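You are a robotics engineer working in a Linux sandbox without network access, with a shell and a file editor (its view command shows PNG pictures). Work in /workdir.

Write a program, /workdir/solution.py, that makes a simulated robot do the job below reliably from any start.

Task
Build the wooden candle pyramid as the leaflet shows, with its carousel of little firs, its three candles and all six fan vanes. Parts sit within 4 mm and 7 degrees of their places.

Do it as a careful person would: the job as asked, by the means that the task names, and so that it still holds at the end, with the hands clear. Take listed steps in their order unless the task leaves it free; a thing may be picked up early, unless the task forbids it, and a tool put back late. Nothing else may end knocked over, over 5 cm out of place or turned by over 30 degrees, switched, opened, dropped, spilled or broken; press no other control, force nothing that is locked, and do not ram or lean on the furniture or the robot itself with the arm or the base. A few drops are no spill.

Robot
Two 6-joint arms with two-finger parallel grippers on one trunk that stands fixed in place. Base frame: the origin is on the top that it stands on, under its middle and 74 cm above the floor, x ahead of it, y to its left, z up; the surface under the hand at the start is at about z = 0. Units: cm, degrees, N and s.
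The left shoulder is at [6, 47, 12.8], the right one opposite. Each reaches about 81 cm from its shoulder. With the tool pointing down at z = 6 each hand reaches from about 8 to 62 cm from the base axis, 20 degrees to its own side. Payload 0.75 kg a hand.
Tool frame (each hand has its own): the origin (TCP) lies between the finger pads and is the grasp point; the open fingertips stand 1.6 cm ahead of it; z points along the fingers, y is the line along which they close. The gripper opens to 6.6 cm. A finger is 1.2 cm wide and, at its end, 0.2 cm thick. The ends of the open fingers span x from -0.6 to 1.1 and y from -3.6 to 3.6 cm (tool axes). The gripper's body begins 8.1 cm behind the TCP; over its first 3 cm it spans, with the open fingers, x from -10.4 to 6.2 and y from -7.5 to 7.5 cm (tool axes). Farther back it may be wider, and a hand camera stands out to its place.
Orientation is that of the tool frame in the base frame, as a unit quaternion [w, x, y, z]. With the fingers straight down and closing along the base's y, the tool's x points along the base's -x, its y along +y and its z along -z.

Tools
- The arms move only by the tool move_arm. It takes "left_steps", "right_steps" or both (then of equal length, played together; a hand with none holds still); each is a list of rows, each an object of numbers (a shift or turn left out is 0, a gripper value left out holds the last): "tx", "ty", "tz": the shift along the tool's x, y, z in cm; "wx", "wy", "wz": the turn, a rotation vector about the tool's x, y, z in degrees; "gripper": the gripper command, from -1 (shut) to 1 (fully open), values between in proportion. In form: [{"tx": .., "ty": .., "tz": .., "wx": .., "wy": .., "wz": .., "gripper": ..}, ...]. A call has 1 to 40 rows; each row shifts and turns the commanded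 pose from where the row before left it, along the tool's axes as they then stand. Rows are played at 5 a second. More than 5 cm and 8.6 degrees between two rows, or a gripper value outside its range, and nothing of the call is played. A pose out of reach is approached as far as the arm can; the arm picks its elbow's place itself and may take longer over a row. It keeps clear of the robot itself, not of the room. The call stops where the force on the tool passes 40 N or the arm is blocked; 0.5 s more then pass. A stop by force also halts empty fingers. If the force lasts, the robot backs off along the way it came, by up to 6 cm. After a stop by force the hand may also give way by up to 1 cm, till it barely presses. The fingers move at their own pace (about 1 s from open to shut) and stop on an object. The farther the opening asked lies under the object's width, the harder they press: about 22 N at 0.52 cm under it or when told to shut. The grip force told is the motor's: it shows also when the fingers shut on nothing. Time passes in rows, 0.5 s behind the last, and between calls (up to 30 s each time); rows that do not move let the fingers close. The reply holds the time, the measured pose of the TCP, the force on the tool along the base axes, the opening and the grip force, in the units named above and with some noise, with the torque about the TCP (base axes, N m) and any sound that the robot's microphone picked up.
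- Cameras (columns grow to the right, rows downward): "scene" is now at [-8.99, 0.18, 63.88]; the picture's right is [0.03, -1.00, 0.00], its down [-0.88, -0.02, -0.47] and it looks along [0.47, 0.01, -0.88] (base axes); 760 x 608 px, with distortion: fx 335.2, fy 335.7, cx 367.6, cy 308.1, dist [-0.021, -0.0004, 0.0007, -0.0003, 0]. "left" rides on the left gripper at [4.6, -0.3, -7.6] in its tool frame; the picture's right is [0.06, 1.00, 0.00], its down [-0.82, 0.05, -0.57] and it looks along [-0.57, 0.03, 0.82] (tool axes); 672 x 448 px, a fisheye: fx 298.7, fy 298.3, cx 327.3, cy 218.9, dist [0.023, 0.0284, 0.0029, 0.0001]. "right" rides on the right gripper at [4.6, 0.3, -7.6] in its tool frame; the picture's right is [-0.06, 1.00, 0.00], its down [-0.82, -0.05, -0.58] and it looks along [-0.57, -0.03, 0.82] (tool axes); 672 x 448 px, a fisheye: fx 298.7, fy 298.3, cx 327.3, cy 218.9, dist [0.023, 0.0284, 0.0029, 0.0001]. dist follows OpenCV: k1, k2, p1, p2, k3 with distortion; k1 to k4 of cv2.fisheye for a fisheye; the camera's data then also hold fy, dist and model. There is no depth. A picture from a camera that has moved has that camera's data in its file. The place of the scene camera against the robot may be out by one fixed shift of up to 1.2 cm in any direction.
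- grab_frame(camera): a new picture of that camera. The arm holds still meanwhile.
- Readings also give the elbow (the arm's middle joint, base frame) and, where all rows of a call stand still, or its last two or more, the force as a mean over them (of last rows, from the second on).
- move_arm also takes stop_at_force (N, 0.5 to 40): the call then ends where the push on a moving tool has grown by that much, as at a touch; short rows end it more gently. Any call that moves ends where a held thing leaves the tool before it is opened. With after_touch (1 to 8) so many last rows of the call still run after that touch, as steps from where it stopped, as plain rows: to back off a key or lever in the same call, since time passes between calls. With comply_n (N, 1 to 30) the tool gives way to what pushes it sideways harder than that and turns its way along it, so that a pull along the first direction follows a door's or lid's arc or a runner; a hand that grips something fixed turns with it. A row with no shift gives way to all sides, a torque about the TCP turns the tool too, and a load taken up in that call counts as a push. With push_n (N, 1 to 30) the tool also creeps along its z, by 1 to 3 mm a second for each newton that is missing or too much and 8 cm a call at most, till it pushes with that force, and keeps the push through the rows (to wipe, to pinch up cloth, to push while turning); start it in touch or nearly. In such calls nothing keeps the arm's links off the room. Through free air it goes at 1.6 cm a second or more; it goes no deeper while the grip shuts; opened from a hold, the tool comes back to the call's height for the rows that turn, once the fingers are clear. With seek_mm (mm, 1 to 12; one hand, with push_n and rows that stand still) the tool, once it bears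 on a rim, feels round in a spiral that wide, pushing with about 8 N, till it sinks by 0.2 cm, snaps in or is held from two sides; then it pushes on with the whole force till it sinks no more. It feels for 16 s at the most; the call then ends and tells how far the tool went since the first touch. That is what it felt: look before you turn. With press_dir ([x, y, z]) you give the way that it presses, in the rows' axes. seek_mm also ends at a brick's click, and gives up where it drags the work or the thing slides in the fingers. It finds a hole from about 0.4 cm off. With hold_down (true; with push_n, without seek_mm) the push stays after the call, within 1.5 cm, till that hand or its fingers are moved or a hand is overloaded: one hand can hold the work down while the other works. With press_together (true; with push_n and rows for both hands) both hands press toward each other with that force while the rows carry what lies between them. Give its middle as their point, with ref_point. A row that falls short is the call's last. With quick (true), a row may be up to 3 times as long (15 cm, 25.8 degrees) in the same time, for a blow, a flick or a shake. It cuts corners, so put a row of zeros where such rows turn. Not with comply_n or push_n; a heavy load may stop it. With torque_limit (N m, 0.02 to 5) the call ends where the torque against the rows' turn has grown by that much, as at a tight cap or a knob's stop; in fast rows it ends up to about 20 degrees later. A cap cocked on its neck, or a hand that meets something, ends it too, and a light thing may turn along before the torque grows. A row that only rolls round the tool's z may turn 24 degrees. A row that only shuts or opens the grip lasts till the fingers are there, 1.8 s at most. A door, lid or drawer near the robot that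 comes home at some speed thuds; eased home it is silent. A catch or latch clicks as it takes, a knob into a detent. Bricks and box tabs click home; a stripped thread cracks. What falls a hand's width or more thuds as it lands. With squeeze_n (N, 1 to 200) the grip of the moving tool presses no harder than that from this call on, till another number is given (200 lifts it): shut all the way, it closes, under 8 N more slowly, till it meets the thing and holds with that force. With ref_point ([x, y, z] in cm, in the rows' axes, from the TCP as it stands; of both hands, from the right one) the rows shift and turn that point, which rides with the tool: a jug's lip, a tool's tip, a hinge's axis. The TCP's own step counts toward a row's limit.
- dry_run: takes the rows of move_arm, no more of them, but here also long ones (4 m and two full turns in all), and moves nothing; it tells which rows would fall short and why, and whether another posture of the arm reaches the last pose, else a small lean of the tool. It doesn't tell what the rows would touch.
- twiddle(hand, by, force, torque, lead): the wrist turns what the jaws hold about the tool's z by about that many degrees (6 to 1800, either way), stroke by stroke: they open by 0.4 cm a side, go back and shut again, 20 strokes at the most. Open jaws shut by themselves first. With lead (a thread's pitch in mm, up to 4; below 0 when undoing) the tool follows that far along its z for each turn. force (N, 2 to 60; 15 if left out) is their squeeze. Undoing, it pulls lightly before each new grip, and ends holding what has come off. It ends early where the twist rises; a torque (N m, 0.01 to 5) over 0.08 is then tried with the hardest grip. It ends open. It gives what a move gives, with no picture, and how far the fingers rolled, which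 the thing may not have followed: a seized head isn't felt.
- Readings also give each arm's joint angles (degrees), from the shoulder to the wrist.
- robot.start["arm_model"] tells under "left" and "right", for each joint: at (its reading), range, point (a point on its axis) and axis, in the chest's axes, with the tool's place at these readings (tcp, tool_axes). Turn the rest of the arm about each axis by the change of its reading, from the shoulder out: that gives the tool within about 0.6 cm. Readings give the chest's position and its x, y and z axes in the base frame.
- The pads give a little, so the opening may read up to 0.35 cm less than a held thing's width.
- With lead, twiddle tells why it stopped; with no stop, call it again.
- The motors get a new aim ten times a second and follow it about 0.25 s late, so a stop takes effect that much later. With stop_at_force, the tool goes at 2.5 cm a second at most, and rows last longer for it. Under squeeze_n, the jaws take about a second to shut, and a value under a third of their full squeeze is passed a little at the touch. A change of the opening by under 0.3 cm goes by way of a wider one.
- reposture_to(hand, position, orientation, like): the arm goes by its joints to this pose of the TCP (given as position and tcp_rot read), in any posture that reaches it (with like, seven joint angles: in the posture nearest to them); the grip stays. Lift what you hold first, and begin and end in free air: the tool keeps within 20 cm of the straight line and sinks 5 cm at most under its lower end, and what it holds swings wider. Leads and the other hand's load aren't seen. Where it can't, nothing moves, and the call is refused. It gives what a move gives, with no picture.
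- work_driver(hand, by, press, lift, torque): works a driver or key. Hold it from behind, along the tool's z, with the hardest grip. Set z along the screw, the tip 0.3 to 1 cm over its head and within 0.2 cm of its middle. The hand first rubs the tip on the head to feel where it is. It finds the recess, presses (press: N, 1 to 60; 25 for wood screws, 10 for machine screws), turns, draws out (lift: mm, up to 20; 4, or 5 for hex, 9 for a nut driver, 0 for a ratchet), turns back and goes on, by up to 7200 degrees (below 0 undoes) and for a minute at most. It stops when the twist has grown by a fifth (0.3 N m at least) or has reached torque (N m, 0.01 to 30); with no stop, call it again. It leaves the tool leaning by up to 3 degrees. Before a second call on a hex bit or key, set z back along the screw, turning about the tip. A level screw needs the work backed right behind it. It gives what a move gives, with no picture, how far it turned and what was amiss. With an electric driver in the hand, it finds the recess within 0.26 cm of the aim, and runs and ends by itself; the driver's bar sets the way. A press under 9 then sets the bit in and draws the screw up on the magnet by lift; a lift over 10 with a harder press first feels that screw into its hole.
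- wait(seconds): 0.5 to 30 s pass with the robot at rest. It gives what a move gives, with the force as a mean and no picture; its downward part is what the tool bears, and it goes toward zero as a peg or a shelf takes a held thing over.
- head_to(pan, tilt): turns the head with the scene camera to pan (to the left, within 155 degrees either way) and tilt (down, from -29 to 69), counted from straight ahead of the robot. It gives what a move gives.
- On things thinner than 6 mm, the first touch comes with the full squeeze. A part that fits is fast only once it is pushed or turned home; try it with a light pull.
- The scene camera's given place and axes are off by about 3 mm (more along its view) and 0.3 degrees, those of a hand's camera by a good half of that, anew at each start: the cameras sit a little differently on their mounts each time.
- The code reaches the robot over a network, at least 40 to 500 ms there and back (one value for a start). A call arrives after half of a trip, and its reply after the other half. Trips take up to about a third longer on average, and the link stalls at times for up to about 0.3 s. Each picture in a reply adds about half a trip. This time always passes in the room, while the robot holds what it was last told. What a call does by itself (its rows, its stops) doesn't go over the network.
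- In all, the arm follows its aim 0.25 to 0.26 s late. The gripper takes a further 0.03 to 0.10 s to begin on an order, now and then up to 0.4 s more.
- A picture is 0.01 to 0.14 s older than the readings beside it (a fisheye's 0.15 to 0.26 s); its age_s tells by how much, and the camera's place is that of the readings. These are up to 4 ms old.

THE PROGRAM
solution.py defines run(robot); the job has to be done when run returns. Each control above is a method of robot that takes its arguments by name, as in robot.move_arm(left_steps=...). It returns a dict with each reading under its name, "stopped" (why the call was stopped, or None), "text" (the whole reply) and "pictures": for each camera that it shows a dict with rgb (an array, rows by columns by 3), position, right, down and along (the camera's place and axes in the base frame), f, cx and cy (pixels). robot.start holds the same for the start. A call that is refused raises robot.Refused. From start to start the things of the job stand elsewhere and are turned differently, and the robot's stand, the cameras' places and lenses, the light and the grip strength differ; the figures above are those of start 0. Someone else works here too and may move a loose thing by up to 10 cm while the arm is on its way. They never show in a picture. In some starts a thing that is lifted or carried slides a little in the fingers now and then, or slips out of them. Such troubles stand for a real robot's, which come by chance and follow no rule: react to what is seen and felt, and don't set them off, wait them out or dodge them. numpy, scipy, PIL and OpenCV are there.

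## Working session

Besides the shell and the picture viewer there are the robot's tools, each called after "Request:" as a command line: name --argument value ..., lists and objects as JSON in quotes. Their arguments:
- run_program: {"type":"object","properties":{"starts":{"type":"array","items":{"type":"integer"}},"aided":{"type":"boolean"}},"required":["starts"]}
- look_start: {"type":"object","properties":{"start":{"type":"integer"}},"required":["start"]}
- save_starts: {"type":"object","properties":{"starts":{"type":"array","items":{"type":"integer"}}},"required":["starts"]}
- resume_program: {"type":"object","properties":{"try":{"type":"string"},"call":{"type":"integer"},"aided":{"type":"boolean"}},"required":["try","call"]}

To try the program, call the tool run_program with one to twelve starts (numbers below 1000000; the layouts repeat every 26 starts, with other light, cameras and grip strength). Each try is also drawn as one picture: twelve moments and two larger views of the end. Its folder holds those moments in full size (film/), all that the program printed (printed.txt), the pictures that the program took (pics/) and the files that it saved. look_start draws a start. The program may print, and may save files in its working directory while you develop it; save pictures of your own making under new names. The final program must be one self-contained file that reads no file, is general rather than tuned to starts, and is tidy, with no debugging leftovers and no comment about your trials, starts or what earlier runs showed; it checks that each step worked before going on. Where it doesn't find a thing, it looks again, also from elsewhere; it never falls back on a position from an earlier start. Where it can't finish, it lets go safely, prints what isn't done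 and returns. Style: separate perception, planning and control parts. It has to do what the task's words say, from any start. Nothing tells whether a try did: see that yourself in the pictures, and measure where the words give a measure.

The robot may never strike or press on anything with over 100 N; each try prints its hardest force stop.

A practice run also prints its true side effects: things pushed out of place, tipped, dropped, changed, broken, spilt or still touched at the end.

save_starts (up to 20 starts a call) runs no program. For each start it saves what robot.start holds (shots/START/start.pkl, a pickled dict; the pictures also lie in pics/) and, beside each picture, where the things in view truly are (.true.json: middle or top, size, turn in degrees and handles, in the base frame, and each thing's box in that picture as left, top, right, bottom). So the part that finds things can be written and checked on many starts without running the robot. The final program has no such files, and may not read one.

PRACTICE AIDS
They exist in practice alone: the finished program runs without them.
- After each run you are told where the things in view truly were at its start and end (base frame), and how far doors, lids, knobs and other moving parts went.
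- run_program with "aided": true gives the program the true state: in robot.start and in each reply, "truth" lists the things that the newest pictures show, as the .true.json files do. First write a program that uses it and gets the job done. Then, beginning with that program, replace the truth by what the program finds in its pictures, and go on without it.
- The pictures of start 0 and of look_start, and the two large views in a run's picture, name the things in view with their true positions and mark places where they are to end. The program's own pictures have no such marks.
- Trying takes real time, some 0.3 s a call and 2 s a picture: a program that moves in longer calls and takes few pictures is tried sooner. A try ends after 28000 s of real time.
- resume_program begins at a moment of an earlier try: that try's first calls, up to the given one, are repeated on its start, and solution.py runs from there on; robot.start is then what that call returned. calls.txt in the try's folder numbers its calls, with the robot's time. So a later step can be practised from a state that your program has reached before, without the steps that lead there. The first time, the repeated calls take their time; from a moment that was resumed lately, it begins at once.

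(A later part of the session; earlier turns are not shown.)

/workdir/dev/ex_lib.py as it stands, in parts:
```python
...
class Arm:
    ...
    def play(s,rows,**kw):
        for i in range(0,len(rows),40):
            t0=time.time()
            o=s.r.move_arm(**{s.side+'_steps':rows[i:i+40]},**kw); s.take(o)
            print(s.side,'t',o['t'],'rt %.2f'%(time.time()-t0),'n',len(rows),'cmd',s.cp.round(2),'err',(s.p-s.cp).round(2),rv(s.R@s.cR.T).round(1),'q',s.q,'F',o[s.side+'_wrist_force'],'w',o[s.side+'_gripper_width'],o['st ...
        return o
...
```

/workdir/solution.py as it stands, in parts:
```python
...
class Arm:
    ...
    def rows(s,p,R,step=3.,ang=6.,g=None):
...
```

Request:
run_program --starts '[24]' --aided true

```text
start 24: the program ran to its end; ended at 161 s after 110 calls; force stops 0; side effects: none; picture: runs/005_start24/film.png
truly, at the start (base frame, cm): pyramid base middle [33.6, 9.5, 1.8], turned -90.0 degrees; spindle middle [38.2, -3.9, 9.4], turned -84.0 degrees; carousel disc middle [16.1, -19.3, 1.4], turned -144.0 degrees; three-armed yoke middle [33.8, -16.7, 1.4], turned 173.0 degrees; fan hub middle [49.7, -2.6, 2.4], turned -92.0 degrees; little fir middle [11.4, 21.9, 0.9], turned -97.0 degrees; pillar middle [22.2, -5.3, 7.4], turned -84.0 degrees; pyramid candle middle [40.1, 27.2, 3.9], turned -89.0 degrees; little fir middle [48.0, 8.0, 2.7], turned -7.0 degrees; pillar middle [27.5, -4.8, 7.4], turned -84.0 degrees; pyramid candle middle [45.4, 27.3, 3.9], turned -89.0 degrees; little fir middle [18.8, 21.7, 1.0], turned -32.0 degrees; pillar middle [32.7, -4.3, 7.4], turned -84.0 degrees; pyramid candle middle [50.7, 27.4, 3.9], turned -89.0 degrees; fan vane middle [24.5, 40.4, 2.6], turned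 90.0 degrees; fan vane middle [7.9, 26.9, 1.2], turned 73.0 degrees
truly, at the end (base frame, cm): pyramid base middle [33.6, 9.5, 1.8], turned -90.0 degrees; spindle middle [38.2, -3.9, 9.4], turned -84.0 degrees; carousel disc middle [16.1, -19.3, 1.4], turned -144.0 degrees; three-armed yoke middle [33.8, -16.7, 1.4], turned 173.0 degrees; fan hub middle [49.7, -2.6, 2.4], turned -92.0 degrees; little fir middle [11.4, 21.9, 0.9], turned -97.0 degrees; pillar middle [22.2, -5.3, 7.4], turned -84.0 degrees; pyramid candle middle [40.1, 27.2, 3.9], turned -89.0 degrees; little fir middle [48.0, 8.0, 2.7], turned -7.0 degrees; pillar middle [27.5, -4.8, 7.4], turned -84.0 degrees; pyramid candle middle [45.4, 27.3, 3.9], turned -89.0 degrees; little fir middle [19.3, 22.1, 0.9], turned -30.0 degrees; pillar middle [32.7, -4.3, 7.4], turned -84.0 degrees; pyramid candle middle [50.7, 27.4, 3.9], turned -89.0 degrees; fan vane middle [24.5, 40.4, 2.6], turned 90.0 degrees; fan vane middle [7.9, 26.9, 1.2], turned 73.0 degrees
cb rt 1.66
yokea [ 34.74499341 -15.67002516   8.93810555] 49.246945959554594
right t 141.7 rt 1.16 n 2 cmd [ 15.08 -22.09  12.  ] err [-0.12 -0.42 -0.59] [-0.1 -0.  -0.1] q [ 6.990e+01 -3.500e+01  0.000e+00  1.506e+02 -1.000e-01  2.970e+01
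  0.000e+00] F [-1.4, 0.2, -3.5] w 6.6 None []
right t 144.3 rt 1.84 n 9 cmd [ 34.74 -15.67  12.  ] err [-0.56 -0.11  0.01] [0.8 0.2 0.7] q [47.7 22.2  0.  80.9  0.5 88.5 -0.6] F [-4.1, -5.1, -2.1] w 6.6 None []
right t 145.5 rt 0.96 n 2 cmd [ 34.74 -15.67   8.94] err [-0.19  0.26  0.7 ] [ 1.1 -0.4  0.4] q [47.7 24.   0.  82.6  0.5 84.4 -0.4] F [0.7, 0.5, 2.6] w 6.6 None []
right t 146.5 rt 0.77 n 1 cmd [ 34.74 -15.67   8.94] err [-0.19  0.26  0.66] [ 1.1 -0.4  0.4] q [47.7 24.   0.  82.6  0.5 84.4 -0.4] F [1.0, 0.8, 3.2] w 6.6 None []
snap yokea rt 2.11
yokeb [ 31.78951734 -18.89128146   6.34446974] 28.46296169106241
right t 149.3 rt 1.98 n 8 cmd [ 31.79 -18.89   6.34] err [-0.21 -0.04  0.11] [0.  0.4 0.2] q [ 47.5  -2.9   0.  135.3   1.7  12.8  -1.6] F [3.5, 3.1, -1.1] w 6.6 None []
right t 150.3 rt 0.75 n 1 cmd [ 31.79 -18.89   6.34] err [-0.22 -0.08  0.1 ] [0.2 0.3 0.1] q [ 47.5  -3.    0.  135.6   1.4  12.4  -1.3] F [3.9, 2.6, -1.6] w 6.6 None []
snap yokeb rt 1.99
pillar [ 18.90195538 -13.78941115  14.52763635] 26.711827902417188
right t 152.7 rt 1.57 n 6 cmd [ 18.9  -13.79  14.53] err [-0.   -0.32 -0.16] [-0.2  0.1 -0.2] q [ 68.6 -20.7   0.  139.4   0.   16.6   0. ] F [1.1, 0.8, -1.0] w 6.6 None []
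right t 153.7 rt 0.77 n 1 cmd [ 18.9  -13.79  14.53] err [-0.04 -0.31 -0.14] [-0.1  0.3 -0.2] q [ 68.6 -20.7   0.  139.4   0.4  16.6  -0.3] F [0.6, 2.5, -0.5] w 6.6 None []
snap pillar rt 1.63
pillarb [20.92095949 -8.59234503 14.72772048] 28.206877680746945
right t 155.2 rt 0.99 n 2 cmd [20.92 -8.59 14.73] err [-0.36 -0.84 -0.11] [-0.5 -0.1  0.2] q [ 68.8 -12.3   0.  137.2  -1.9   0.5   1.6] F [-1.6, -4.1, -1.0] w 6.6 None []
right t 156.2 rt 1.50 n 1 cmd [20.92 -8.59 14.73] err [-0.29 -0.68 -0.07] [-0.2 -0.   0.2] q [ 68.8 -12.1   0.  137.   -1.5   0.3   1.3] F [-1.4, -3.9, 0.0] w 6.6 None []
snap pillarb rt 1.51
huba [ 41.61837169 -10.81108231  18.11540503] 48.382677796837186
right t 159.1 rt 2.06 n 8 cmd [ 41.62 -10.81  18.12] err [-0.3  -0.33 -0.02] [0.2 0.5 0.6] q [45.1 12.5  0.  86.3  0.9 56.4 -1.2] F [-5.0, -5.2, -1.5] w 6.6 None []
right t 160.2 rt 0.93 n 1 cmd [ 41.62 -10.81  18.12] err [-0.2  -0.34  0.02] [0.1 0.2 0.3] q [45.1 12.6  0.  86.1  0.7 56.5 -0.9] F [-4.3, -4.8, -1.8] w 6.6 None []
snap huba rt 1.65
```

```bash
cd /workdir && cat >> dev/util.py <<'EOF'
def montage(items,cols,path,scale=1.0):
    ims=[]
    for name,im in items:
        im=np.ascontiguousarray(im)
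        if scale!=1: im=cv2.resize(im,None,fx=scale,fy=scale,interpolation=cv2.INTER_CUBIC if scale>1 else cv2.INTER_AREA)
        else: im=im.copy()
        cv2.putText(im,str(name),(4,16),0,.5,(255,255,0),1); ims.append(im)
    h=max(i.shape[0] for i in ims); w=max(i.shape[1] for i in ims); rows=-(-len(ims)//cols)
    M=np.zeros((h*rows,w*cols,3),np.uint8)
    for k,i in enumerate(ims): M[(k//cols)*h:(k//cols)*h+i.shape[0],(k%cols)*w:(k%cols)*w+i.shape[1]]=i
    cv2.imwrite(path,M[...,::-1])
def pic(o): return list(o['pictures'].values())[0]
EOF
python3 -c "
import sys; sys.path.insert(0,'dev')
from util import *
log=pickle.load(open('runs/005_start24/log.pkl','rb'))
print([n for n,_,_ in log])
montage([(n,pic(o)['rgb'][::-1,::-1]) for n,o,_ in log[1:]],5,'/tmp/a.png',.55)
"
```

```text
['scene', 'fir0a', 'fir0b', 'fir0c', 'fir0d', 'fir2a', 'fir2b', 'fir2c', 'fir2d', 'vane3a', 'vane3b', 'vane3c', 'vane3d', 'vane4a', 'vane4b', 'vane4c', 'vane4d', 'vxa', 'vxb', 'vxc', 'basea', 'baseb', 'basec', 'candle', 'disca', 'discb', 'yokea', 'yokeb', 'pillar', 'pillarb', 'huba']
```

View /tmp/a.png

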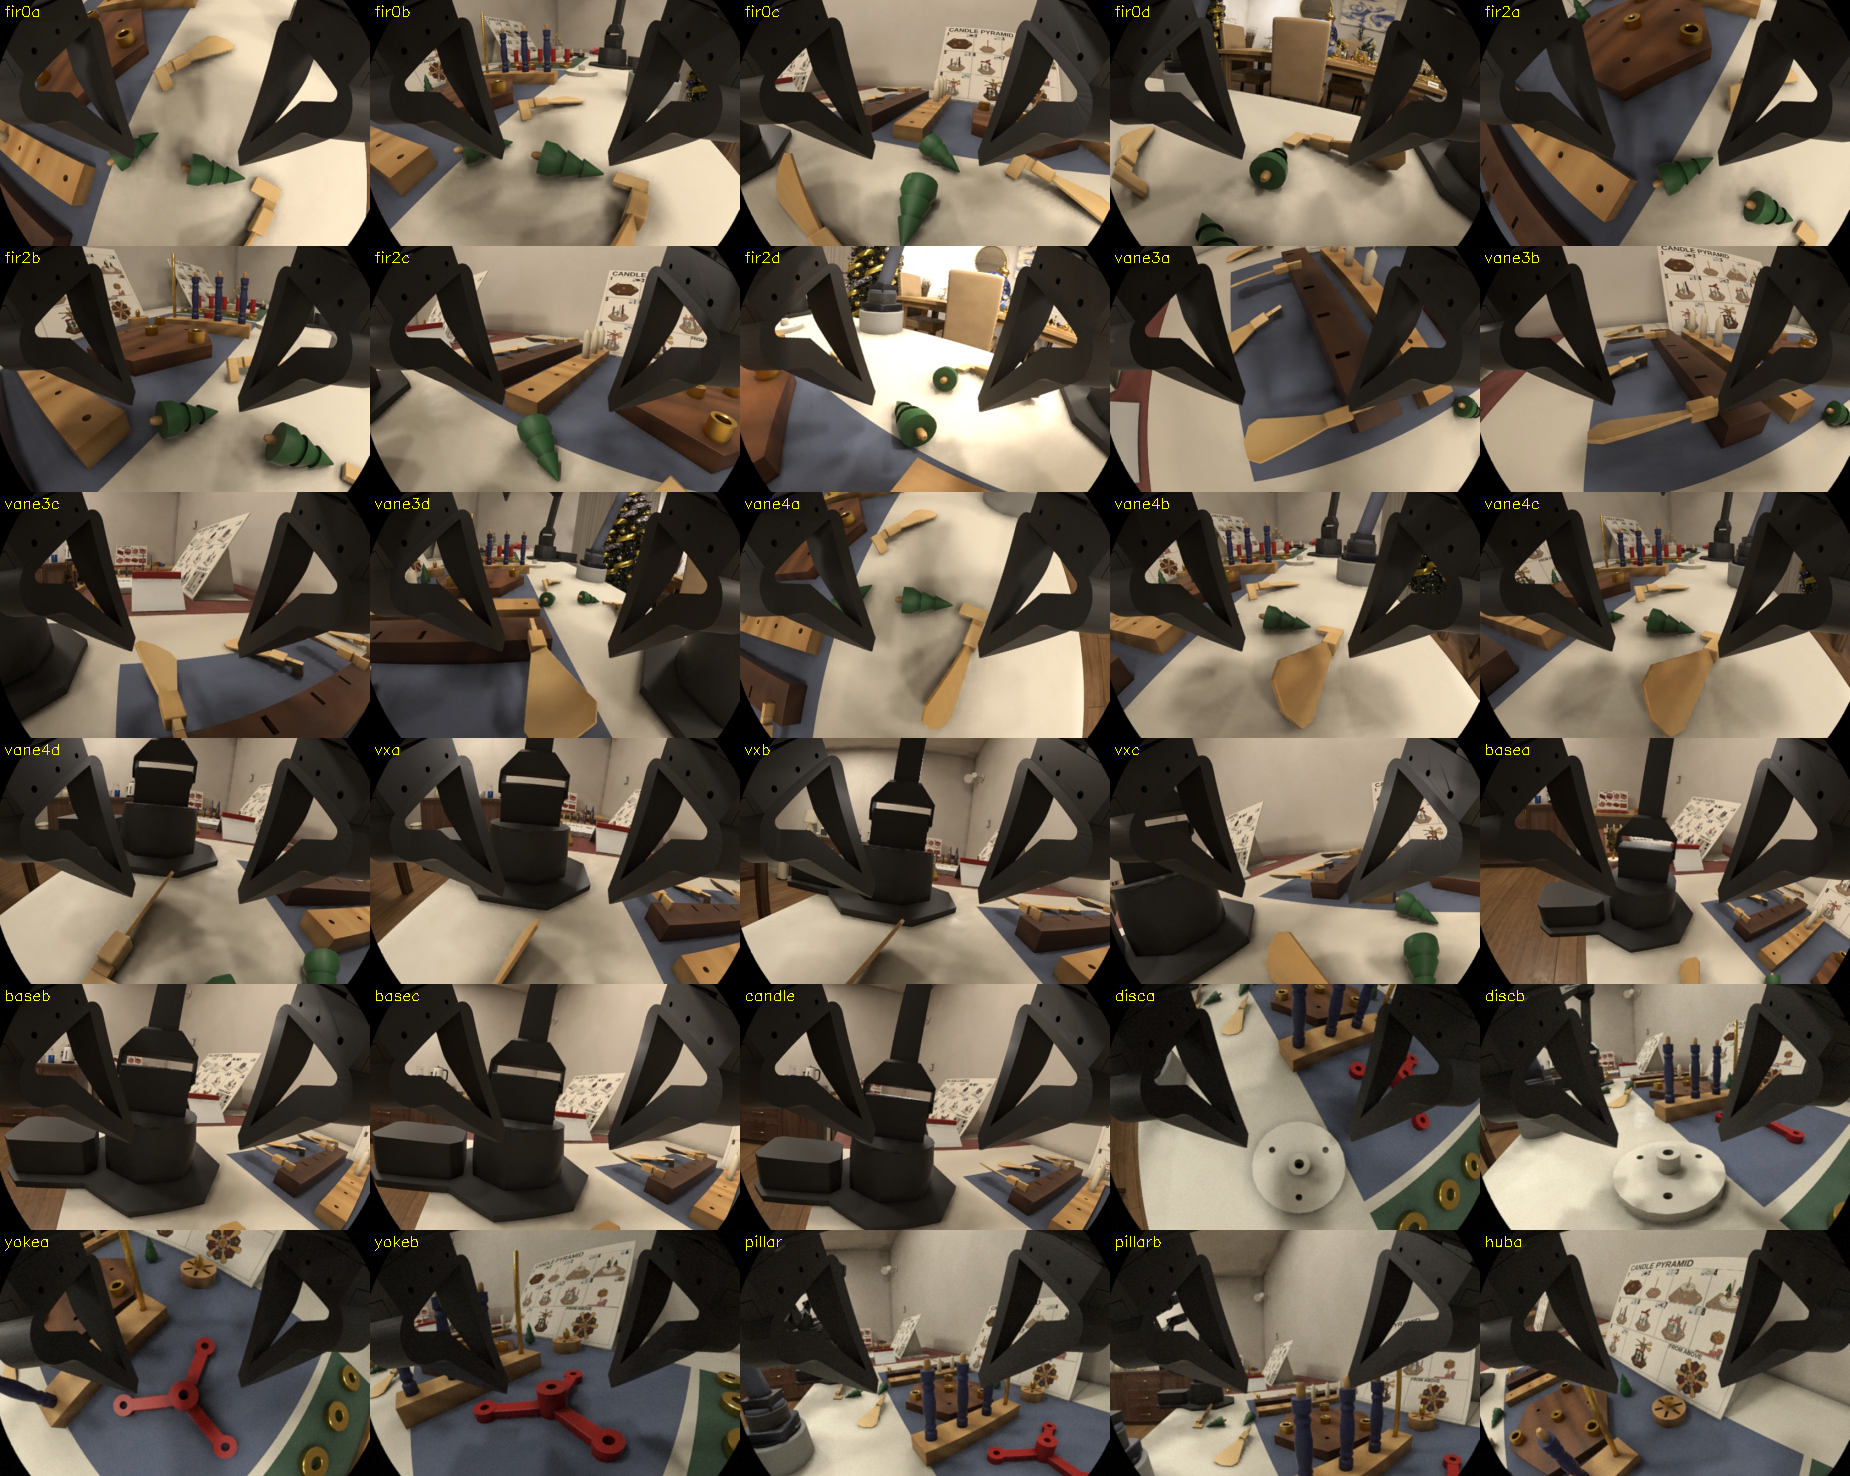

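```bash
cd /workdir && python3 -c "
import sys; sys.path.insert(0,'dev')
from util import *
log={n:pic(o)['rgb'][::-1,::-1] for n,o,_ in pickle.load(open('runs/005_start24/log.pkl','rb'))}
def c(n,x,y,w=220,h=170): return (n,log[n][y:y+h,x:x+w])
montage([c('fir0a',310,260),c('fir0a',250,30),c('fir0d',290,200),c('fir2b',230,240),c('vane3a',220,278),c('vane3b',290,220),c('vane4a',280,170),c('vane4d',130,278),c('fir0c',452,260)],3,'/tmp/a.png',2.6)
montage([c('discb',230,270),c('yokeb',260,250),c('discb',310,70),c('pillar',280,210),c('huba',230,250),c('yokea',220,230)],3,'/tmp/b.png',2.6)
"
```

```text
(no output)
```

View /tmp/a.png

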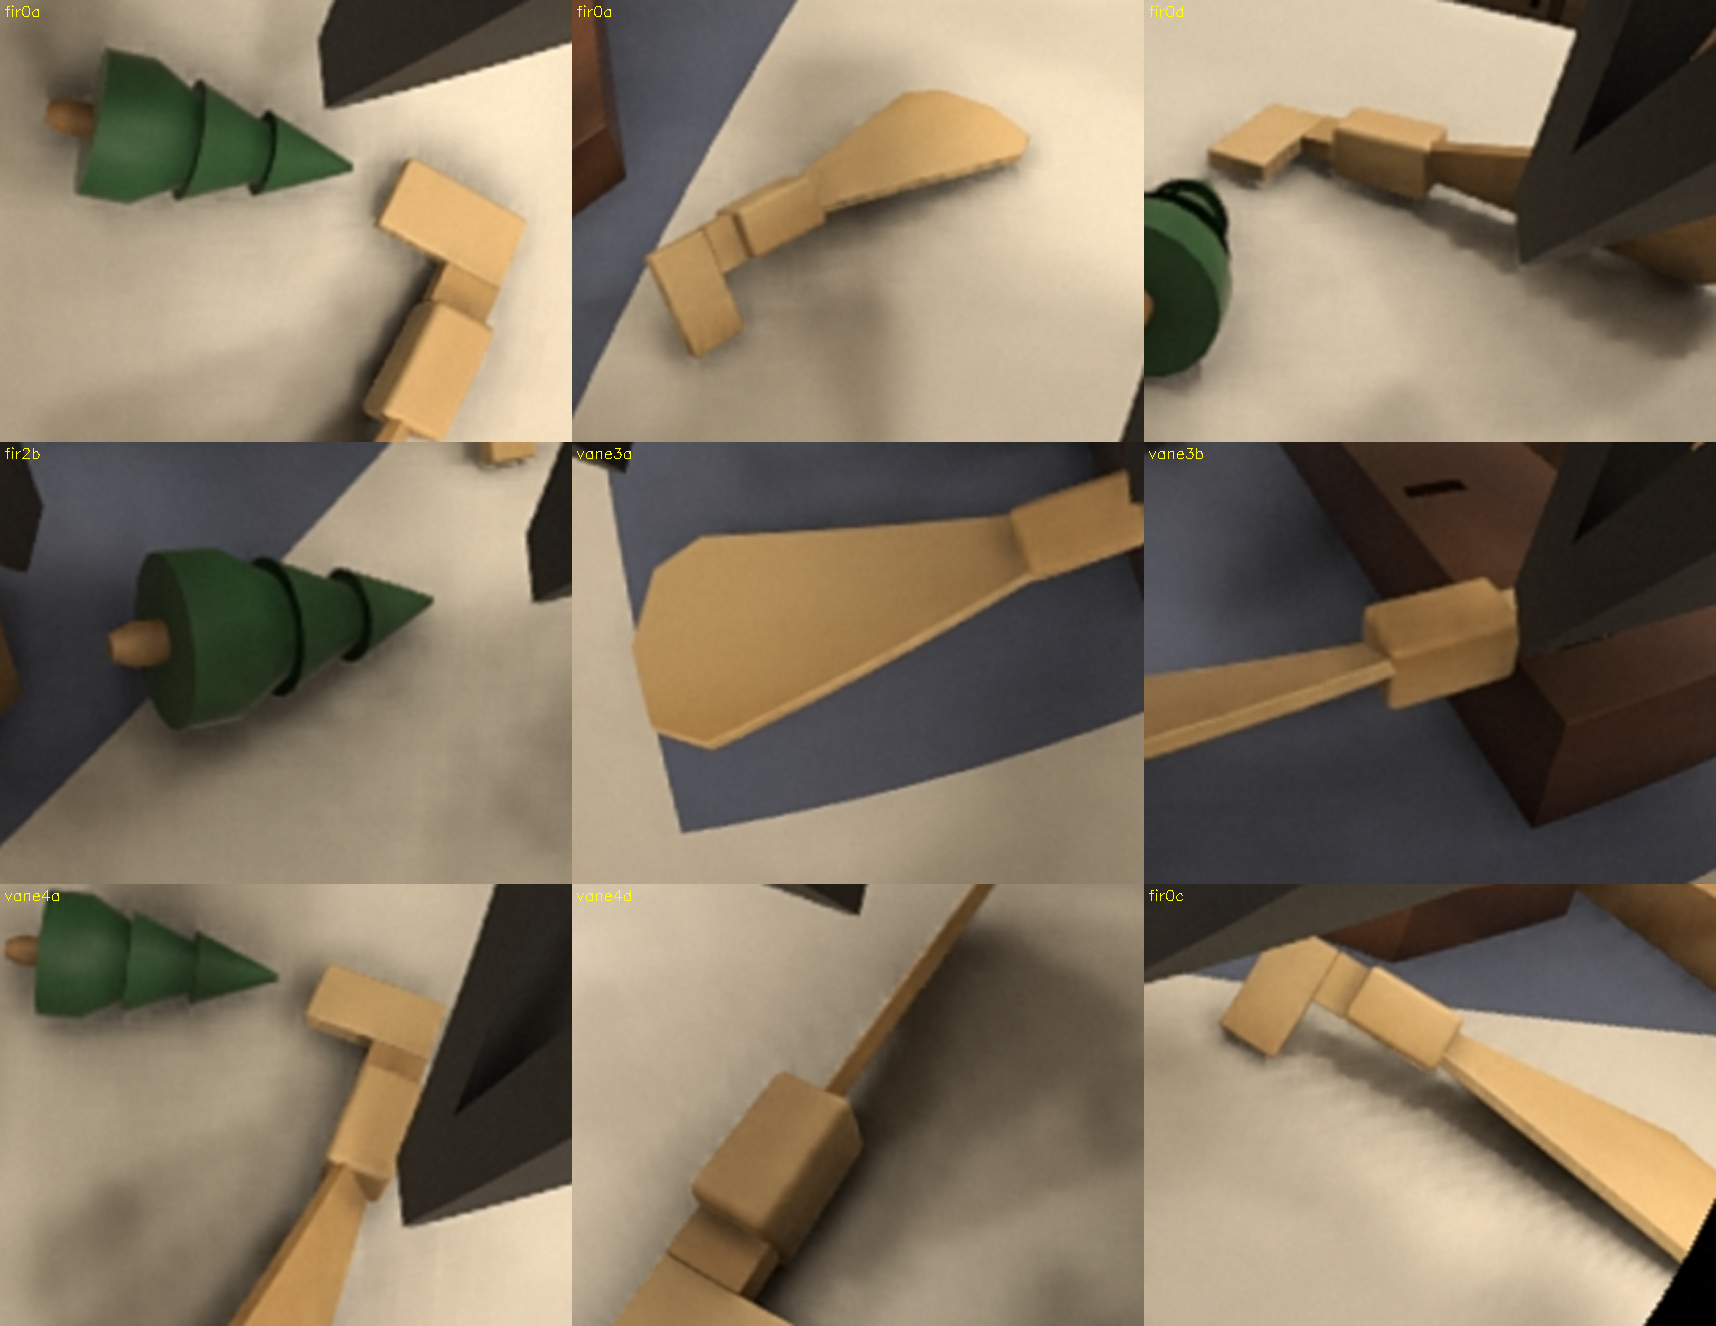

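View /tmp/b.png

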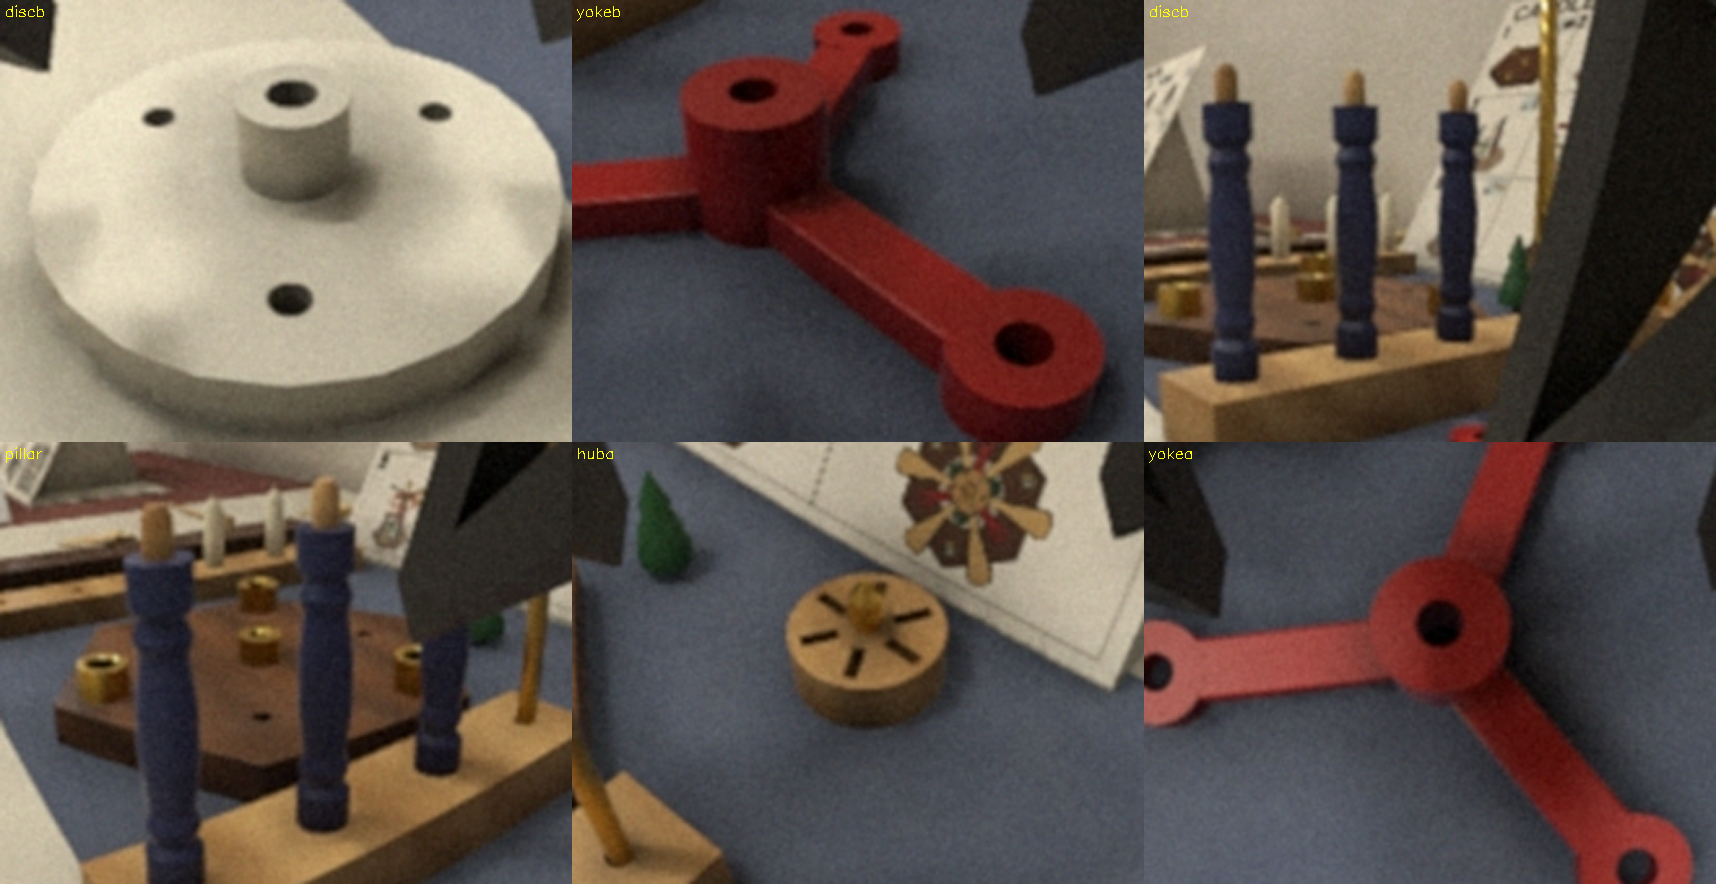

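```bash
cd /workdir && cat > dev/ex_lib.py <<'EOF'
import numpy as np, cv2, pickle, time, os
from scipy.spatial.transform import Rotation as Rot
np.set_printoptions(precision=2,suppress=True,linewidth=170)
def quat2R(q): return Rot.from_quat([q[1],q[2],q[3],q[0]]).as_matrix()
def rv(R): return np.degrees(Rot.from_matrix(R).as_rotvec())
def vr(v): return Rot.from_rotvec(np.radians(v)).as_matrix()
def Rz(a): return vr([0,0,a])
def Ry(a): return vr([0,a,0])
def down(yaw=0,pitch=0): return Rz(yaw)@Ry(180-pitch)
SH={'left':np.array([6,47,12.8]),'right':np.array([6,-47,12.8])}
SG={'left':np.array([-1,1,1,-1,1,-1.]),'right':np.ones(6)}
A1=np.hypot(5.955,30); B1=np.degrees(np.arctan2(5.955,30)); A2=30.; A3=19.974
def fk(side,q):
    R1=Rz(q[0]); R2=R1@Ry(q[1]+q[2]); R=R2@Rz(q[3])@Ry(q[4])@Rz(q[5])
    return SH[side]+(R1@Ry(q[1]+B1))[:,2]*A1+R2[:,2]*A2+R[:,2]*A3,R
def ik(side,p,R):
    w=np.array(p)-A3*R[:,2]-SH[side]; d=np.linalg.norm(w)
    if d>A1+A2-1e-3: return None
    az=np.degrees(np.arctan2(w[1],w[0])); el=np.degrees(np.arctan2(np.hypot(w[0],w[1]),w[2]))
    a=np.degrees(np.arccos((A1*A1+d*d-A2*A2)/(2*A1*d))); b=np.degrees(np.arccos((A2*A2+d*d-A1*A1)/(2*A2*d)))
    q2=el-a-B1; q3=el+b-q2
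    M=(Rz(az)@Ry(el+b)).T@R
    return np.array([az,q2,q3,*np.degrees([np.arctan2(M[1,2],M[0,2]),np.arccos(np.clip(M[2,2],-1,1)),np.arctan2(M[2,1],-M[2,0])])])
def radial(side,p): return np.degrees(np.arctan2(p[1]-SH[side][1],p[0]-SH[side][0]))
def reach(side,p,R): return np.linalg.norm(np.array(p)-A3*R[:,2]-SH[side])
def things(o,name): return [t for t in (o['truth']['things'] if isinstance(o['truth'],dict) else o['truth']) if name in t['name']]
class Arm:
    def __init__(s,robot,side,log):
        s.r=robot; s.side=side; s.log=log
        s.take(robot.start); s.cp=s.p.copy(); s.cR=s.R.copy()
    def take(s,o):
        s.o=o; s.p=np.array(o[s.side+'_position'],float); s.R=quat2R(o[s.side+'_tcp_rot']); s.q=np.delete(o[s.side+'_joint angles'],2)*SG[s.side]
    def row(s,p,R,g=None):
        t=s.cR.T@(p-s.cp); w=rv(s.cR.T@R); s.cp=p; s.cR=R
        r=dict(zip(['tx','ty','tz','wx','wy','wz'],map(float,[*t,*w])))
        if g is not None: r['gripper']=g
        return r
    def line(s,p,R,step=3.,ang=6.,g=None):
        p=np.array(p,float); p0,R0=s.cp,s.cR
        w=rv(R0.T@R); n=max(1,int(np.ceil(max(np.linalg.norm(p-p0)/step,np.linalg.norm(w)/ang))))
        return [s.row(p0+(p-p0)*i/n,R0@vr(w*i/n),g) for i in range(1,n+1)]
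    def play(s,rows,tag='',**kw):
        for i in range(0,len(rows),40):
            t0=time.time()
            o=s.r.move_arm(**{s.side+'_steps':rows[i:i+40]},**kw); s.take(o)
            s.log.append(dict(kind='move',tag=tag,side=s.side,cp=s.cp,cR=s.cR,o=o,rt=time.time()-t0,n=len(rows),kw=kw))
        return o
    def go(s,p,R=None,g=None,step=4.,ang=8.,**kw):
        return s.play(s.line(p,s.cR if R is None else R,step,ang,g),**kw)
    def snap(s,name,cam=None):
        o=s.r.grab_frame(camera=cam or s.side)
        s.log.append(dict(kind='pic',tag=name,side=cam or s.side,pic=list(o['pictures'].values())[0],truth=o.get('truth'),o=s.o)); return o
EOF
cat > dev/ex3.py <<'EOF'
def run(robot):
    log=[dict(kind='start',o=robot.start)]
    L=Arm(robot,'left',log); R=Arm(robot,'right',log)
    c=np.array(things(robot.start,'base')[0]['centre'])
    rng=np.random.default_rng(int(c[0]*10))
    try:
        R.go([25,-35,26],down(30)); L.go([25,45,26],down())
        robot.head_to(pan=12,tilt=58); L.snap('scene','scene')
        for A,n in ((L,16),(R,10)):
            k=0
            while k<n:
                Rm=down(radial(A.side,c)+rng.uniform(-80,80),rng.uniform(-15,40))@vr([rng.uniform(-20,20),0,0])
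                p=c-Rm@(np.array([4.6,0,-7.6])+np.array([-.25,0,.968])*rng.uniform(20,34))
                q=ik(A.side,p,Rm)
                if q is None or reach(A.side,p,Rm)>57 or q[4]<25 or abs(q[3])>70 or p[2]<(13 if A is L and p[1]>14 else 22) or p[0]<16: continue
                if A.cp[2]<22 or p[2]<22:
                    A.play(A.line([*A.cp[:2],22],A.cR)+A.line([*p[:2],22],Rm,4,8)+A.line(p,Rm))
                else: A.go(p,Rm)
                A.snap('b%d'%k); k+=1
            if A is L:
                A.go([*A.cp[:2],22])
                A.go(c+[-5,7,14],down(radial('left',c),25))
                q0=ik('left',A.cp,A.cR); dq=np.array([.15,.15,.15,.4,.4,.4])
                for i,m in enumerate([1,2,3,4,5,6,7,8,8,8,7,6,5,4,3,2,1,0,-1,-2,-2,-2]):
                    A.play([A.row(*fk('left',q0+dq*m))],tag='hyst')
                    if i in (5,9,15,17,21): A.snap('h%d'%i)
                L.go([25,40,26],down(-20))
    finally:
        pickle.dump(log,open('log.pkl','wb'))
EOF
cat dev/ex_lib.py dev/ex3.py > solution.py; python3 -c "
import sys; sys.path.insert(0,'dev')
from ex_lib import *
for i in range(3):
  d=pickle.load(open(f'shots/{i}/start.pkl','rb'))
  for s in ['left','right']:
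    m=d['arm_model'][s]; q=np.delete(m['at'],2)*SG[s]; p,R=fk(s,q)
    print(p-d[s+'_position'],rv(R@quat2R(d[s+'_tcp_rot']).T),ik(s,p,R)-q)
"
```

```text
[-0.01  0.   -0.01] [-0.03  0.06 -0.02] [ 0. -0.  0.  0. -0. -0.]
[0.   0.01 0.01] [ 0.03  0.01 -0.02] [-0.  0. -0. -0.  0. -0.]
[ 0.01 -0.04 -0.01] [-0.01  0.04 -0.1 ] [ 0.  0.  0. -0.  0.  0.]
[-0.   -0.01  0.01] [0.07 0.05 0.07] [ 0. -0.  0.  0. -0.  0.]
[-0.02 -0.   -0.01] [-0.    0.05 -0.  ] [ 0.  0. -0. -0.  0.  0.]
[-0.01  0.01  0.02] [0.06 0.02 0.05] [ 0. -0. -0.  0.  0.  0.]
```

Request:
run_program --starts '[0,2,4]' --aided true

```text
start 0: the program ran to its end; ended at 98 s after 86 calls; force stops 0; side effects: none; picture: runs/006_start0/film.png
truly, at the start (base frame, cm): pyramid base middle [33.8, 5.5, 1.8], turned -90.0 degrees; spindle middle [40.2, -8.5, 9.4], turned -92.0 degrees; carousel disc middle [21.5, -26.5, 1.4], turned 58.0 degrees; three-armed yoke middle [54.8, -25.0, 1.4], turned 1.0 degrees; fan hub middle [35.4, -16.6, 2.4], turned -5.0 degrees; little fir middle [18.6, 20.8, 2.7], turned -80.0 degrees; pillar middle [24.1, -7.9, 7.4], turned -92.0 degrees; pyramid candle middle [40.5, 21.5, 3.9], turned -90.0 degrees; little fir middle [47.9, 17.3, 2.7], turned 69.0 degrees; pillar middle [29.4, -8.1, 7.4], turned -92.0 degrees; pyramid candle middle [45.8, 21.5, 3.9], turned -90.0 degrees; little fir middle [47.6, 0.9, 2.7], turned -24.0 degrees; pillar middle [34.7, -8.2, 7.4], turned -92.0 degrees; pyramid candle middle [51.1, 21.5, 3.9], turned -90.0 degrees; fan vane middle [22.5, 41.3, 0.7], turned -32.0 degrees; fan vane middle [13.6, -8.6, 0.7], turned -103.0 degrees
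truly, at the end (base frame, cm): pyramid base middle [33.8, 5.5, 1.8], turned -90.0 degrees; spindle middle [40.2, -8.5, 9.4], turned -92.0 degrees; carousel disc middle [21.5, -26.5, 1.4], turned 58.0 degrees; three-armed yoke middle [54.8, -25.0, 1.4], turned 1.0 degrees; fan hub middle [35.4, -16.6, 2.4], turned -5.0 degrees; little fir middle [18.6, 20.8, 2.7], turned -80.0 degrees; pillar middle [24.1, -7.9, 7.4], turned -92.0 degrees; pyramid candle middle [40.5, 21.5, 3.9], turned -90.0 degrees; little fir middle [47.9, 17.3, 2.7], turned 69.0 degrees; pillar middle [29.4, -8.1, 7.4], turned -92.0 degrees; pyramid candle middle [45.8, 21.5, 3.9], turned -90.0 degrees; little fir middle [47.6, 0.9, 2.7], turned -24.0 degrees; pillar middle [34.7, -8.2, 7.4], turned -92.0 degrees; pyramid candle middle [51.1, 21.5, 3.9], turned -90.0 degrees; fan vane middle [22.5, 41.3, 0.7], turned -32.0 degrees; fan vane middle [13.6, -8.6, 0.7], turned -103.0 degrees

start 2: the program ran to its end; ended at 88 s after 86 calls; force stops 0; side effects: none; picture: runs/006_start2/film.png
truly, at the start (base frame, cm): pyramid base middle [36.7, 6.2, 1.8], turned -90.0 degrees; spindle middle [34.3, -13.2, 9.4], turned -95.0 degrees; carousel disc middle [22.4, -22.1, 1.4], turned -177.0 degrees; three-armed yoke middle [48.3, -25.8, 1.4], turned -86.0 degrees; fan hub middle [42.9, -11.7, 2.4], turned -68.0 degrees; little fir middle [19.0, 42.9, 2.7], turned -9.0 degrees; pillar middle [18.3, -11.6, 7.4], turned -95.0 degrees; pyramid candle middle [39.1, 21.6, 3.9], turned -90.0 degrees; little fir middle [18.4, 34.4, 2.7], turned 166.0 degrees; pillar middle [23.5, -12.0, 7.4], turned -95.0 degrees; pyramid candle middle [44.4, 21.7, 3.9], turned -90.0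 degrees; little fir middle [16.7, 17.6, 2.7], turned -55.0 degrees; pillar middle [28.8, -12.5, 7.4], turned -95.0 degrees; pyramid candle middle [49.7, 21.7, 3.9], turned -90.0 degrees; fan vane middle [15.5, 5.9, 0.7], turned -141.0 degrees; fan vane middle [29.8, 35.4, 2.6], turned 90.0 degrees
truly, at the end (base frame, cm): pyramid base middle [36.7, 6.2, 1.8], turned -90.0 degrees; spindle middle [34.3, -13.2, 9.4], turned -95.0 degrees; carousel disc middle [22.4, -22.1, 1.4], turned -177.0 degrees; three-armed yoke middle [48.3, -25.8, 1.4], turned -86.0 degrees; fan hub middle [42.9, -11.7, 2.4], turned -68.0 degrees; little fir middle [19.0, 42.9, 2.7], turned -9.0 degrees; pillar middle [18.3, -11.6, 7.4], turned -95.0 degrees; pyramid candle middle [39.1, 21.6, 3.9], turned -90.0 degrees; little fir middle [18.4, 34.4, 2.7], turned 166.0 degrees; pillar middle [23.5, -12.0, 7.4], turned -95.0 degrees; pyramid candle middle [44.4, 21.7, 3.9], turned -90.0 degrees; little fir middle [16.7, 17.6, 2.7], turned -55.0 degrees; pillar middle [28.8, -12.5, 7.4], turned -95.0 degrees; pyramid candle middle [49.7, 21.7, 3.9], turned -90.0 degrees; fan vane middle [15.5, 5.9, 0.7], turned -141.0 degrees; fan vane middle [29.8, 35.4, 2.6], turned 90.0 degrees

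start 4: the program ran to its end; ended at 105 s after 86 calls; force stops 0; side effects: none; picture: runs/006_start4/film.png
truly, at the start (base frame, cm): pyramid base middle [29.2, 7.1, 1.8], turned 92.0 degrees; spindle middle [39.9, -9.3, 9.4], turned -85.0 degrees; carousel disc middle [22.1, -25.0, 1.4], turned 139.0 degrees; three-armed yoke middle [44.5, -23.9, 1.4], turned 82.0 degrees; fan hub middle [47.7, -10.3, 2.4], turned -172.0 degrees; little fir middle [15.0, -3.2, 2.7], turned 85.0 degrees; pillar middle [23.8, -10.6, 7.4], turned -85.0 degrees; pyramid candle middle [39.0, 21.9, 3.9], turned -87.0 degrees; little fir middle [15.3, 20.6, 2.7], turned -13.0 degrees; pillar middle [29.1, -10.1, 7.4], turned -85.0 degrees; pyramid candle middle [44.3, 22.2, 3.9], turned -87.0 degrees; little fir middle [50.3, 12.7, 2.7], turned -110.0 degrees; pillar middle [34.4, -9.7, 7.4], turned -85.0 degrees; pyramid candle middle [49.6, 22.5, 3.9], turned -87.0 degrees; fan vane middle [24.5, 35.4, 2.6], turned 90.0 degrees; fan vane middle [4.6, 28.0, 0.7], turned -118.0 degrees
truly, at the end (base frame, cm): pyramid base middle [29.2, 7.1, 1.8], turned 92.0 degrees; spindle middle [39.9, -9.3, 9.4], turned -85.0 degrees; carousel disc middle [22.1, -25.0, 1.4], turned 139.0 degrees; three-armed yoke middle [44.5, -23.9, 1.4], turned 82.0 degrees; fan hub middle [47.7, -10.3, 2.4], turned -172.0 degrees; little fir middle [15.0, -3.2, 2.7], turned 85.0 degrees; pillar middle [23.8, -10.6, 7.4], turned -85.0 degrees; pyramid candle middle [39.0, 21.9, 3.9], turned -87.0 degrees; little fir middle [15.3, 20.6, 2.7], turned -13.0 degrees; pillar middle [29.1, -10.1, 7.4], turned -85.0 degrees; pyramid candle middle [44.3, 22.2, 3.9], turned -87.0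 degrees; little fir middle [50.3, 12.7, 2.7], turned -110.0 degrees; pillar middle [34.4, -9.7, 7.4], turned -85.0 degrees; pyramid candle middle [49.6, 22.5, 3.9], turned -87.0 degrees; fan vane middle [24.5, 35.4, 2.6], turned 90.0 degrees; fan vane middle [4.6, 28.0, 0.7], turned -118.0 degrees
```

```bash
cd /workdir && ls -la --time-style=full-iso runs/006_start*/log.pkl runs/006_start*/solution.py && python3 -c "
import sys; sys.path.insert(0,'dev')
from ex_lib import *
for s in (0,2):
  log=pickle.load(open(f'runs/006_start{s}/log.pkl','rb'))
  print(sum(e.get('rt',0) for e in log))
  prev=None
  for e in log:
    if e['kind']=='move' and e['side']=='left':
        sd=e['side']; qc=ik(sd,e['cp'],e['cR']); q=ik(sd,e['o'][sd+'_position'],quat2R(e['o'][sd+'_tcp_rot']))
        if prev is not None and (e['tag']=='hyst' or s==0) and not(s==2 and 0): print(e['tag'][:1],'dcmd',(qc-prev).round(1),'err',q-qc)
        prev=qc
  break
"
```

```text
-rw-r--r-- 1 agent agent 32908859 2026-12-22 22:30:28.138598450 +0000 runs/006_start0/log.pkl
-rw-r--r-- 1 agent agent     4585 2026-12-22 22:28:00.383049975 +0000 runs/006_start0/solution.py
-rw-r--r-- 1 agent agent 32908979 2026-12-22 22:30:21.722598179 +0000 runs/006_start2/log.pkl
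-rw-r--r-- 1 agent agent     4585 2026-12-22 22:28:00.310915233 +0000 runs/006_start2/solution.py
-rw-r--r-- 1 agent agent 32908943 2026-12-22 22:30:28.994598486 +0000 runs/006_start4/log.pkl
-rw-r--r-- 1 agent agent     4585 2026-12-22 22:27:57.969936479 +0000 runs/006_start4/solution.py
80.48392534255981
 dcmd [-70.8  33.  -22.4  20.1 -20.7 -48.4] err [-0.2  -0.58  0.93  0.29  0.29 -0.25]
 dcmd [ 34.8   8.7 -14.6 -31.7   6.5 141. ] err [-0.   -0.41  0.66 -0.14 -0.   -0.38]
 dcmd [ -4.7   9.6 -17.9   2.7  16.6 -65.7] err [ 0.37 -0.   -0.01  0.05  0.33  0.61]
 dcmd [ -29.1   -5.6   16.5   27.8  -14.6 -106.3] err [-0.   -0.3   0.44  0.13  0.09  0.37]
 dcmd [ 32.2 -19.8  22.6 -34.9 -13.7  72.5] err [-0.2   0.59 -0.43  0.67 -0.11 -0.9 ]
 dcmd [ 16.9  18.   -0.8 -22.9  -1.6 112.7] err [-0.09 -0.21 -0.8   0.23  0.8  -0.55]
 dcmd [-10.3   3.3 -19.2  16.9  14.8 -69.5] err [ 0.37 -0.21 -0.71 -0.2   0.6   0.31]
 dcmd [ 6.   0.4  8.3 -8.9 -7.  41.1] err [-0.13 -0.37 -0.67  0.22  0.43 -0.63]
 dcmd [-13.2 -14.8   2.2  15.2   0.5 -96.9] err [ 0.34  0.62  0.64 -0.17 -0.08  0.56]
 dcmd [-25.3  24.7 -34.2  34.   24.   52.4] err [ 0.02 -0.14  0.12  0.13  0.12 -0.42]
 dcmd [ 32.2 -28.3  56.9 -46.8 -48.2  18.7] err [-0.07 -0.4  -0.53 -0.07  0.48 -0.29]
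 dcmd [  9.4  25.8 -31.   -7.   28.4  55.3] err [-0.03 -0.24 -0.53 -0.11  0.55 -0.2 ]
 dcmd [  8.2 -15.8  15.5  -1.8  -3.7 -16.4] err [ 0.1   0.52 -0.83 -0.06  0.9  -0.26]
 dcmd [-12.2  -8.2  -0.3  14.4  -6.9  15.2] err [ 0.39  0.62  0.58 -0.52 -0.14  0.18]
 dcmd [-14.1   1.9  -4.9  11.3   3.7 -95.5] err [ 0.35 -0.21  0.19 -0.23  0.42  0.36]
 dcmd [-26.7 -23.4  38.4  39.3 -31.2 -27.6] err [ 0.05 -0.46 -0.4   0.13  0.41  0.12]
 dcmd [ 0.  -1.5 -5.4 -2.7  6.2  4.1] err [-0.01  0.22  0.81  0.36 -0.17 -0.43]
 dcmd [ 16.3  20.4 -11.6 -24.6  -4.3  18.6] err [-0.26 -0.57  0.67  0.63  0.11 -0.43]
h dcmd [0.1 0.1 0.2 0.4 0.4 0.4] err [-0.19 -0.4   0.27  0.1  -0.02 -0.08]
h dcmd [0.1 0.1 0.2 0.4 0.4 0.4] err [-0.29 -0.31  0.16  0.02  0.24 -0.55]
h dcmd [0.1 0.2 0.1 0.4 0.4 0.4] err [-0.27 -0.42 -0.04 -0.04 -0.04 -0.32]
h dcmd [0.1 0.1 0.2 0.4 0.4 0.4] err [-0.14 -0.41 -0.24 -0.11  0.21  0.02]
h dcmd [0.2 0.2 0.1 0.4 0.4 0.4] err [-0.28 -0.51 -0.25 -0.08 -0.15 -0.22]
h dcmd [0.1 0.1 0.2 0.4 0.4 0.4] err [-0.27 -0.31 -0.47  0.04  0.21 -0.57]
h dcmd [0.1 0.2 0.1 0.4 0.4 0.4] err [-0.31 -0.35 -0.41 -0.11  0.31 -0.35]
h dcmd [0.2 0.1 0.2 0.4 0.4 0.4] err [-0.01 -0.5  -0.19 -0.45 -0.07  0.29]
h dcmd [0. 0. 0. 0. 0. 0.] err [-0.08 -0.47 -0.25  0.    0.27  0.1 ]
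h dcmd [0. 0. 0. 0. 0. 0.] err [-0.05 -0.44 -0.29 -0.07  0.38  0.17]
h dcmd [-0.2 -0.1 -0.2 -0.4 -0.4 -0.4] err [ 0.07 -0.23 -0.13  0.14  0.62  0.37]
h dcmd [-0.1 -0.2 -0.1 -0.4 -0.4 -0.4] err [ 0.27 -0.15  0.07 -0.08  0.62  0.59]
h dcmd [-0.1 -0.1 -0.2 -0.4 -0.4 -0.4] err [0.21 0.03 0.2  0.43 0.2  0.15]
h dcmd [-0.2 -0.2 -0.1 -0.4 -0.4 -0.4] err [0.24 0.14 0.34 0.25 0.33 0.1 ]
h dcmd [-0.1 -0.1 -0.2 -0.4 -0.4 -0.4] err [0.2  0.3  0.38 0.35 0.44 0.45]
h dcmd [-0.1 -0.2 -0.1 -0.4 -0.4 -0.4] err [0.25 0.39 0.41 0.1  0.54 0.46]
h dcmd [-0.1 -0.1 -0.2 -0.4 -0.4 -0.4] err [0.17 0.58 0.29 0.38 0.74 0.13]
h dcmd [-0.1 -0.1 -0.2 -0.4 -0.4 -0.4] err [0.22 0.57 0.46 0.35 0.22 0.07]
h dcmd [-0.1 -0.1 -0.2 -0.4 -0.4 -0.4] err [0.21 0.53 0.56 0.21 0.33 0.5 ]
h dcmd [-0.2 -0.2 -0.1 -0.4 -0.4 -0.4] err [0.18 0.68 0.41 0.43 0.44 0.23]
h dcmd [0. 0. 0. 0. 0. 0.] err [0.19 0.63 0.39 0.36 0.36 0.28]
h dcmd [0. 0. 0. 0. 0. 0.] err [0.18 0.65 0.31 0.36 0.42 0.27]
 dcmd [ 36.7 -25.9   0.9   0.5  51.4   1.2] err [-0.29  0.08  0.49 -0.47  0.05 -0.2 ]
```

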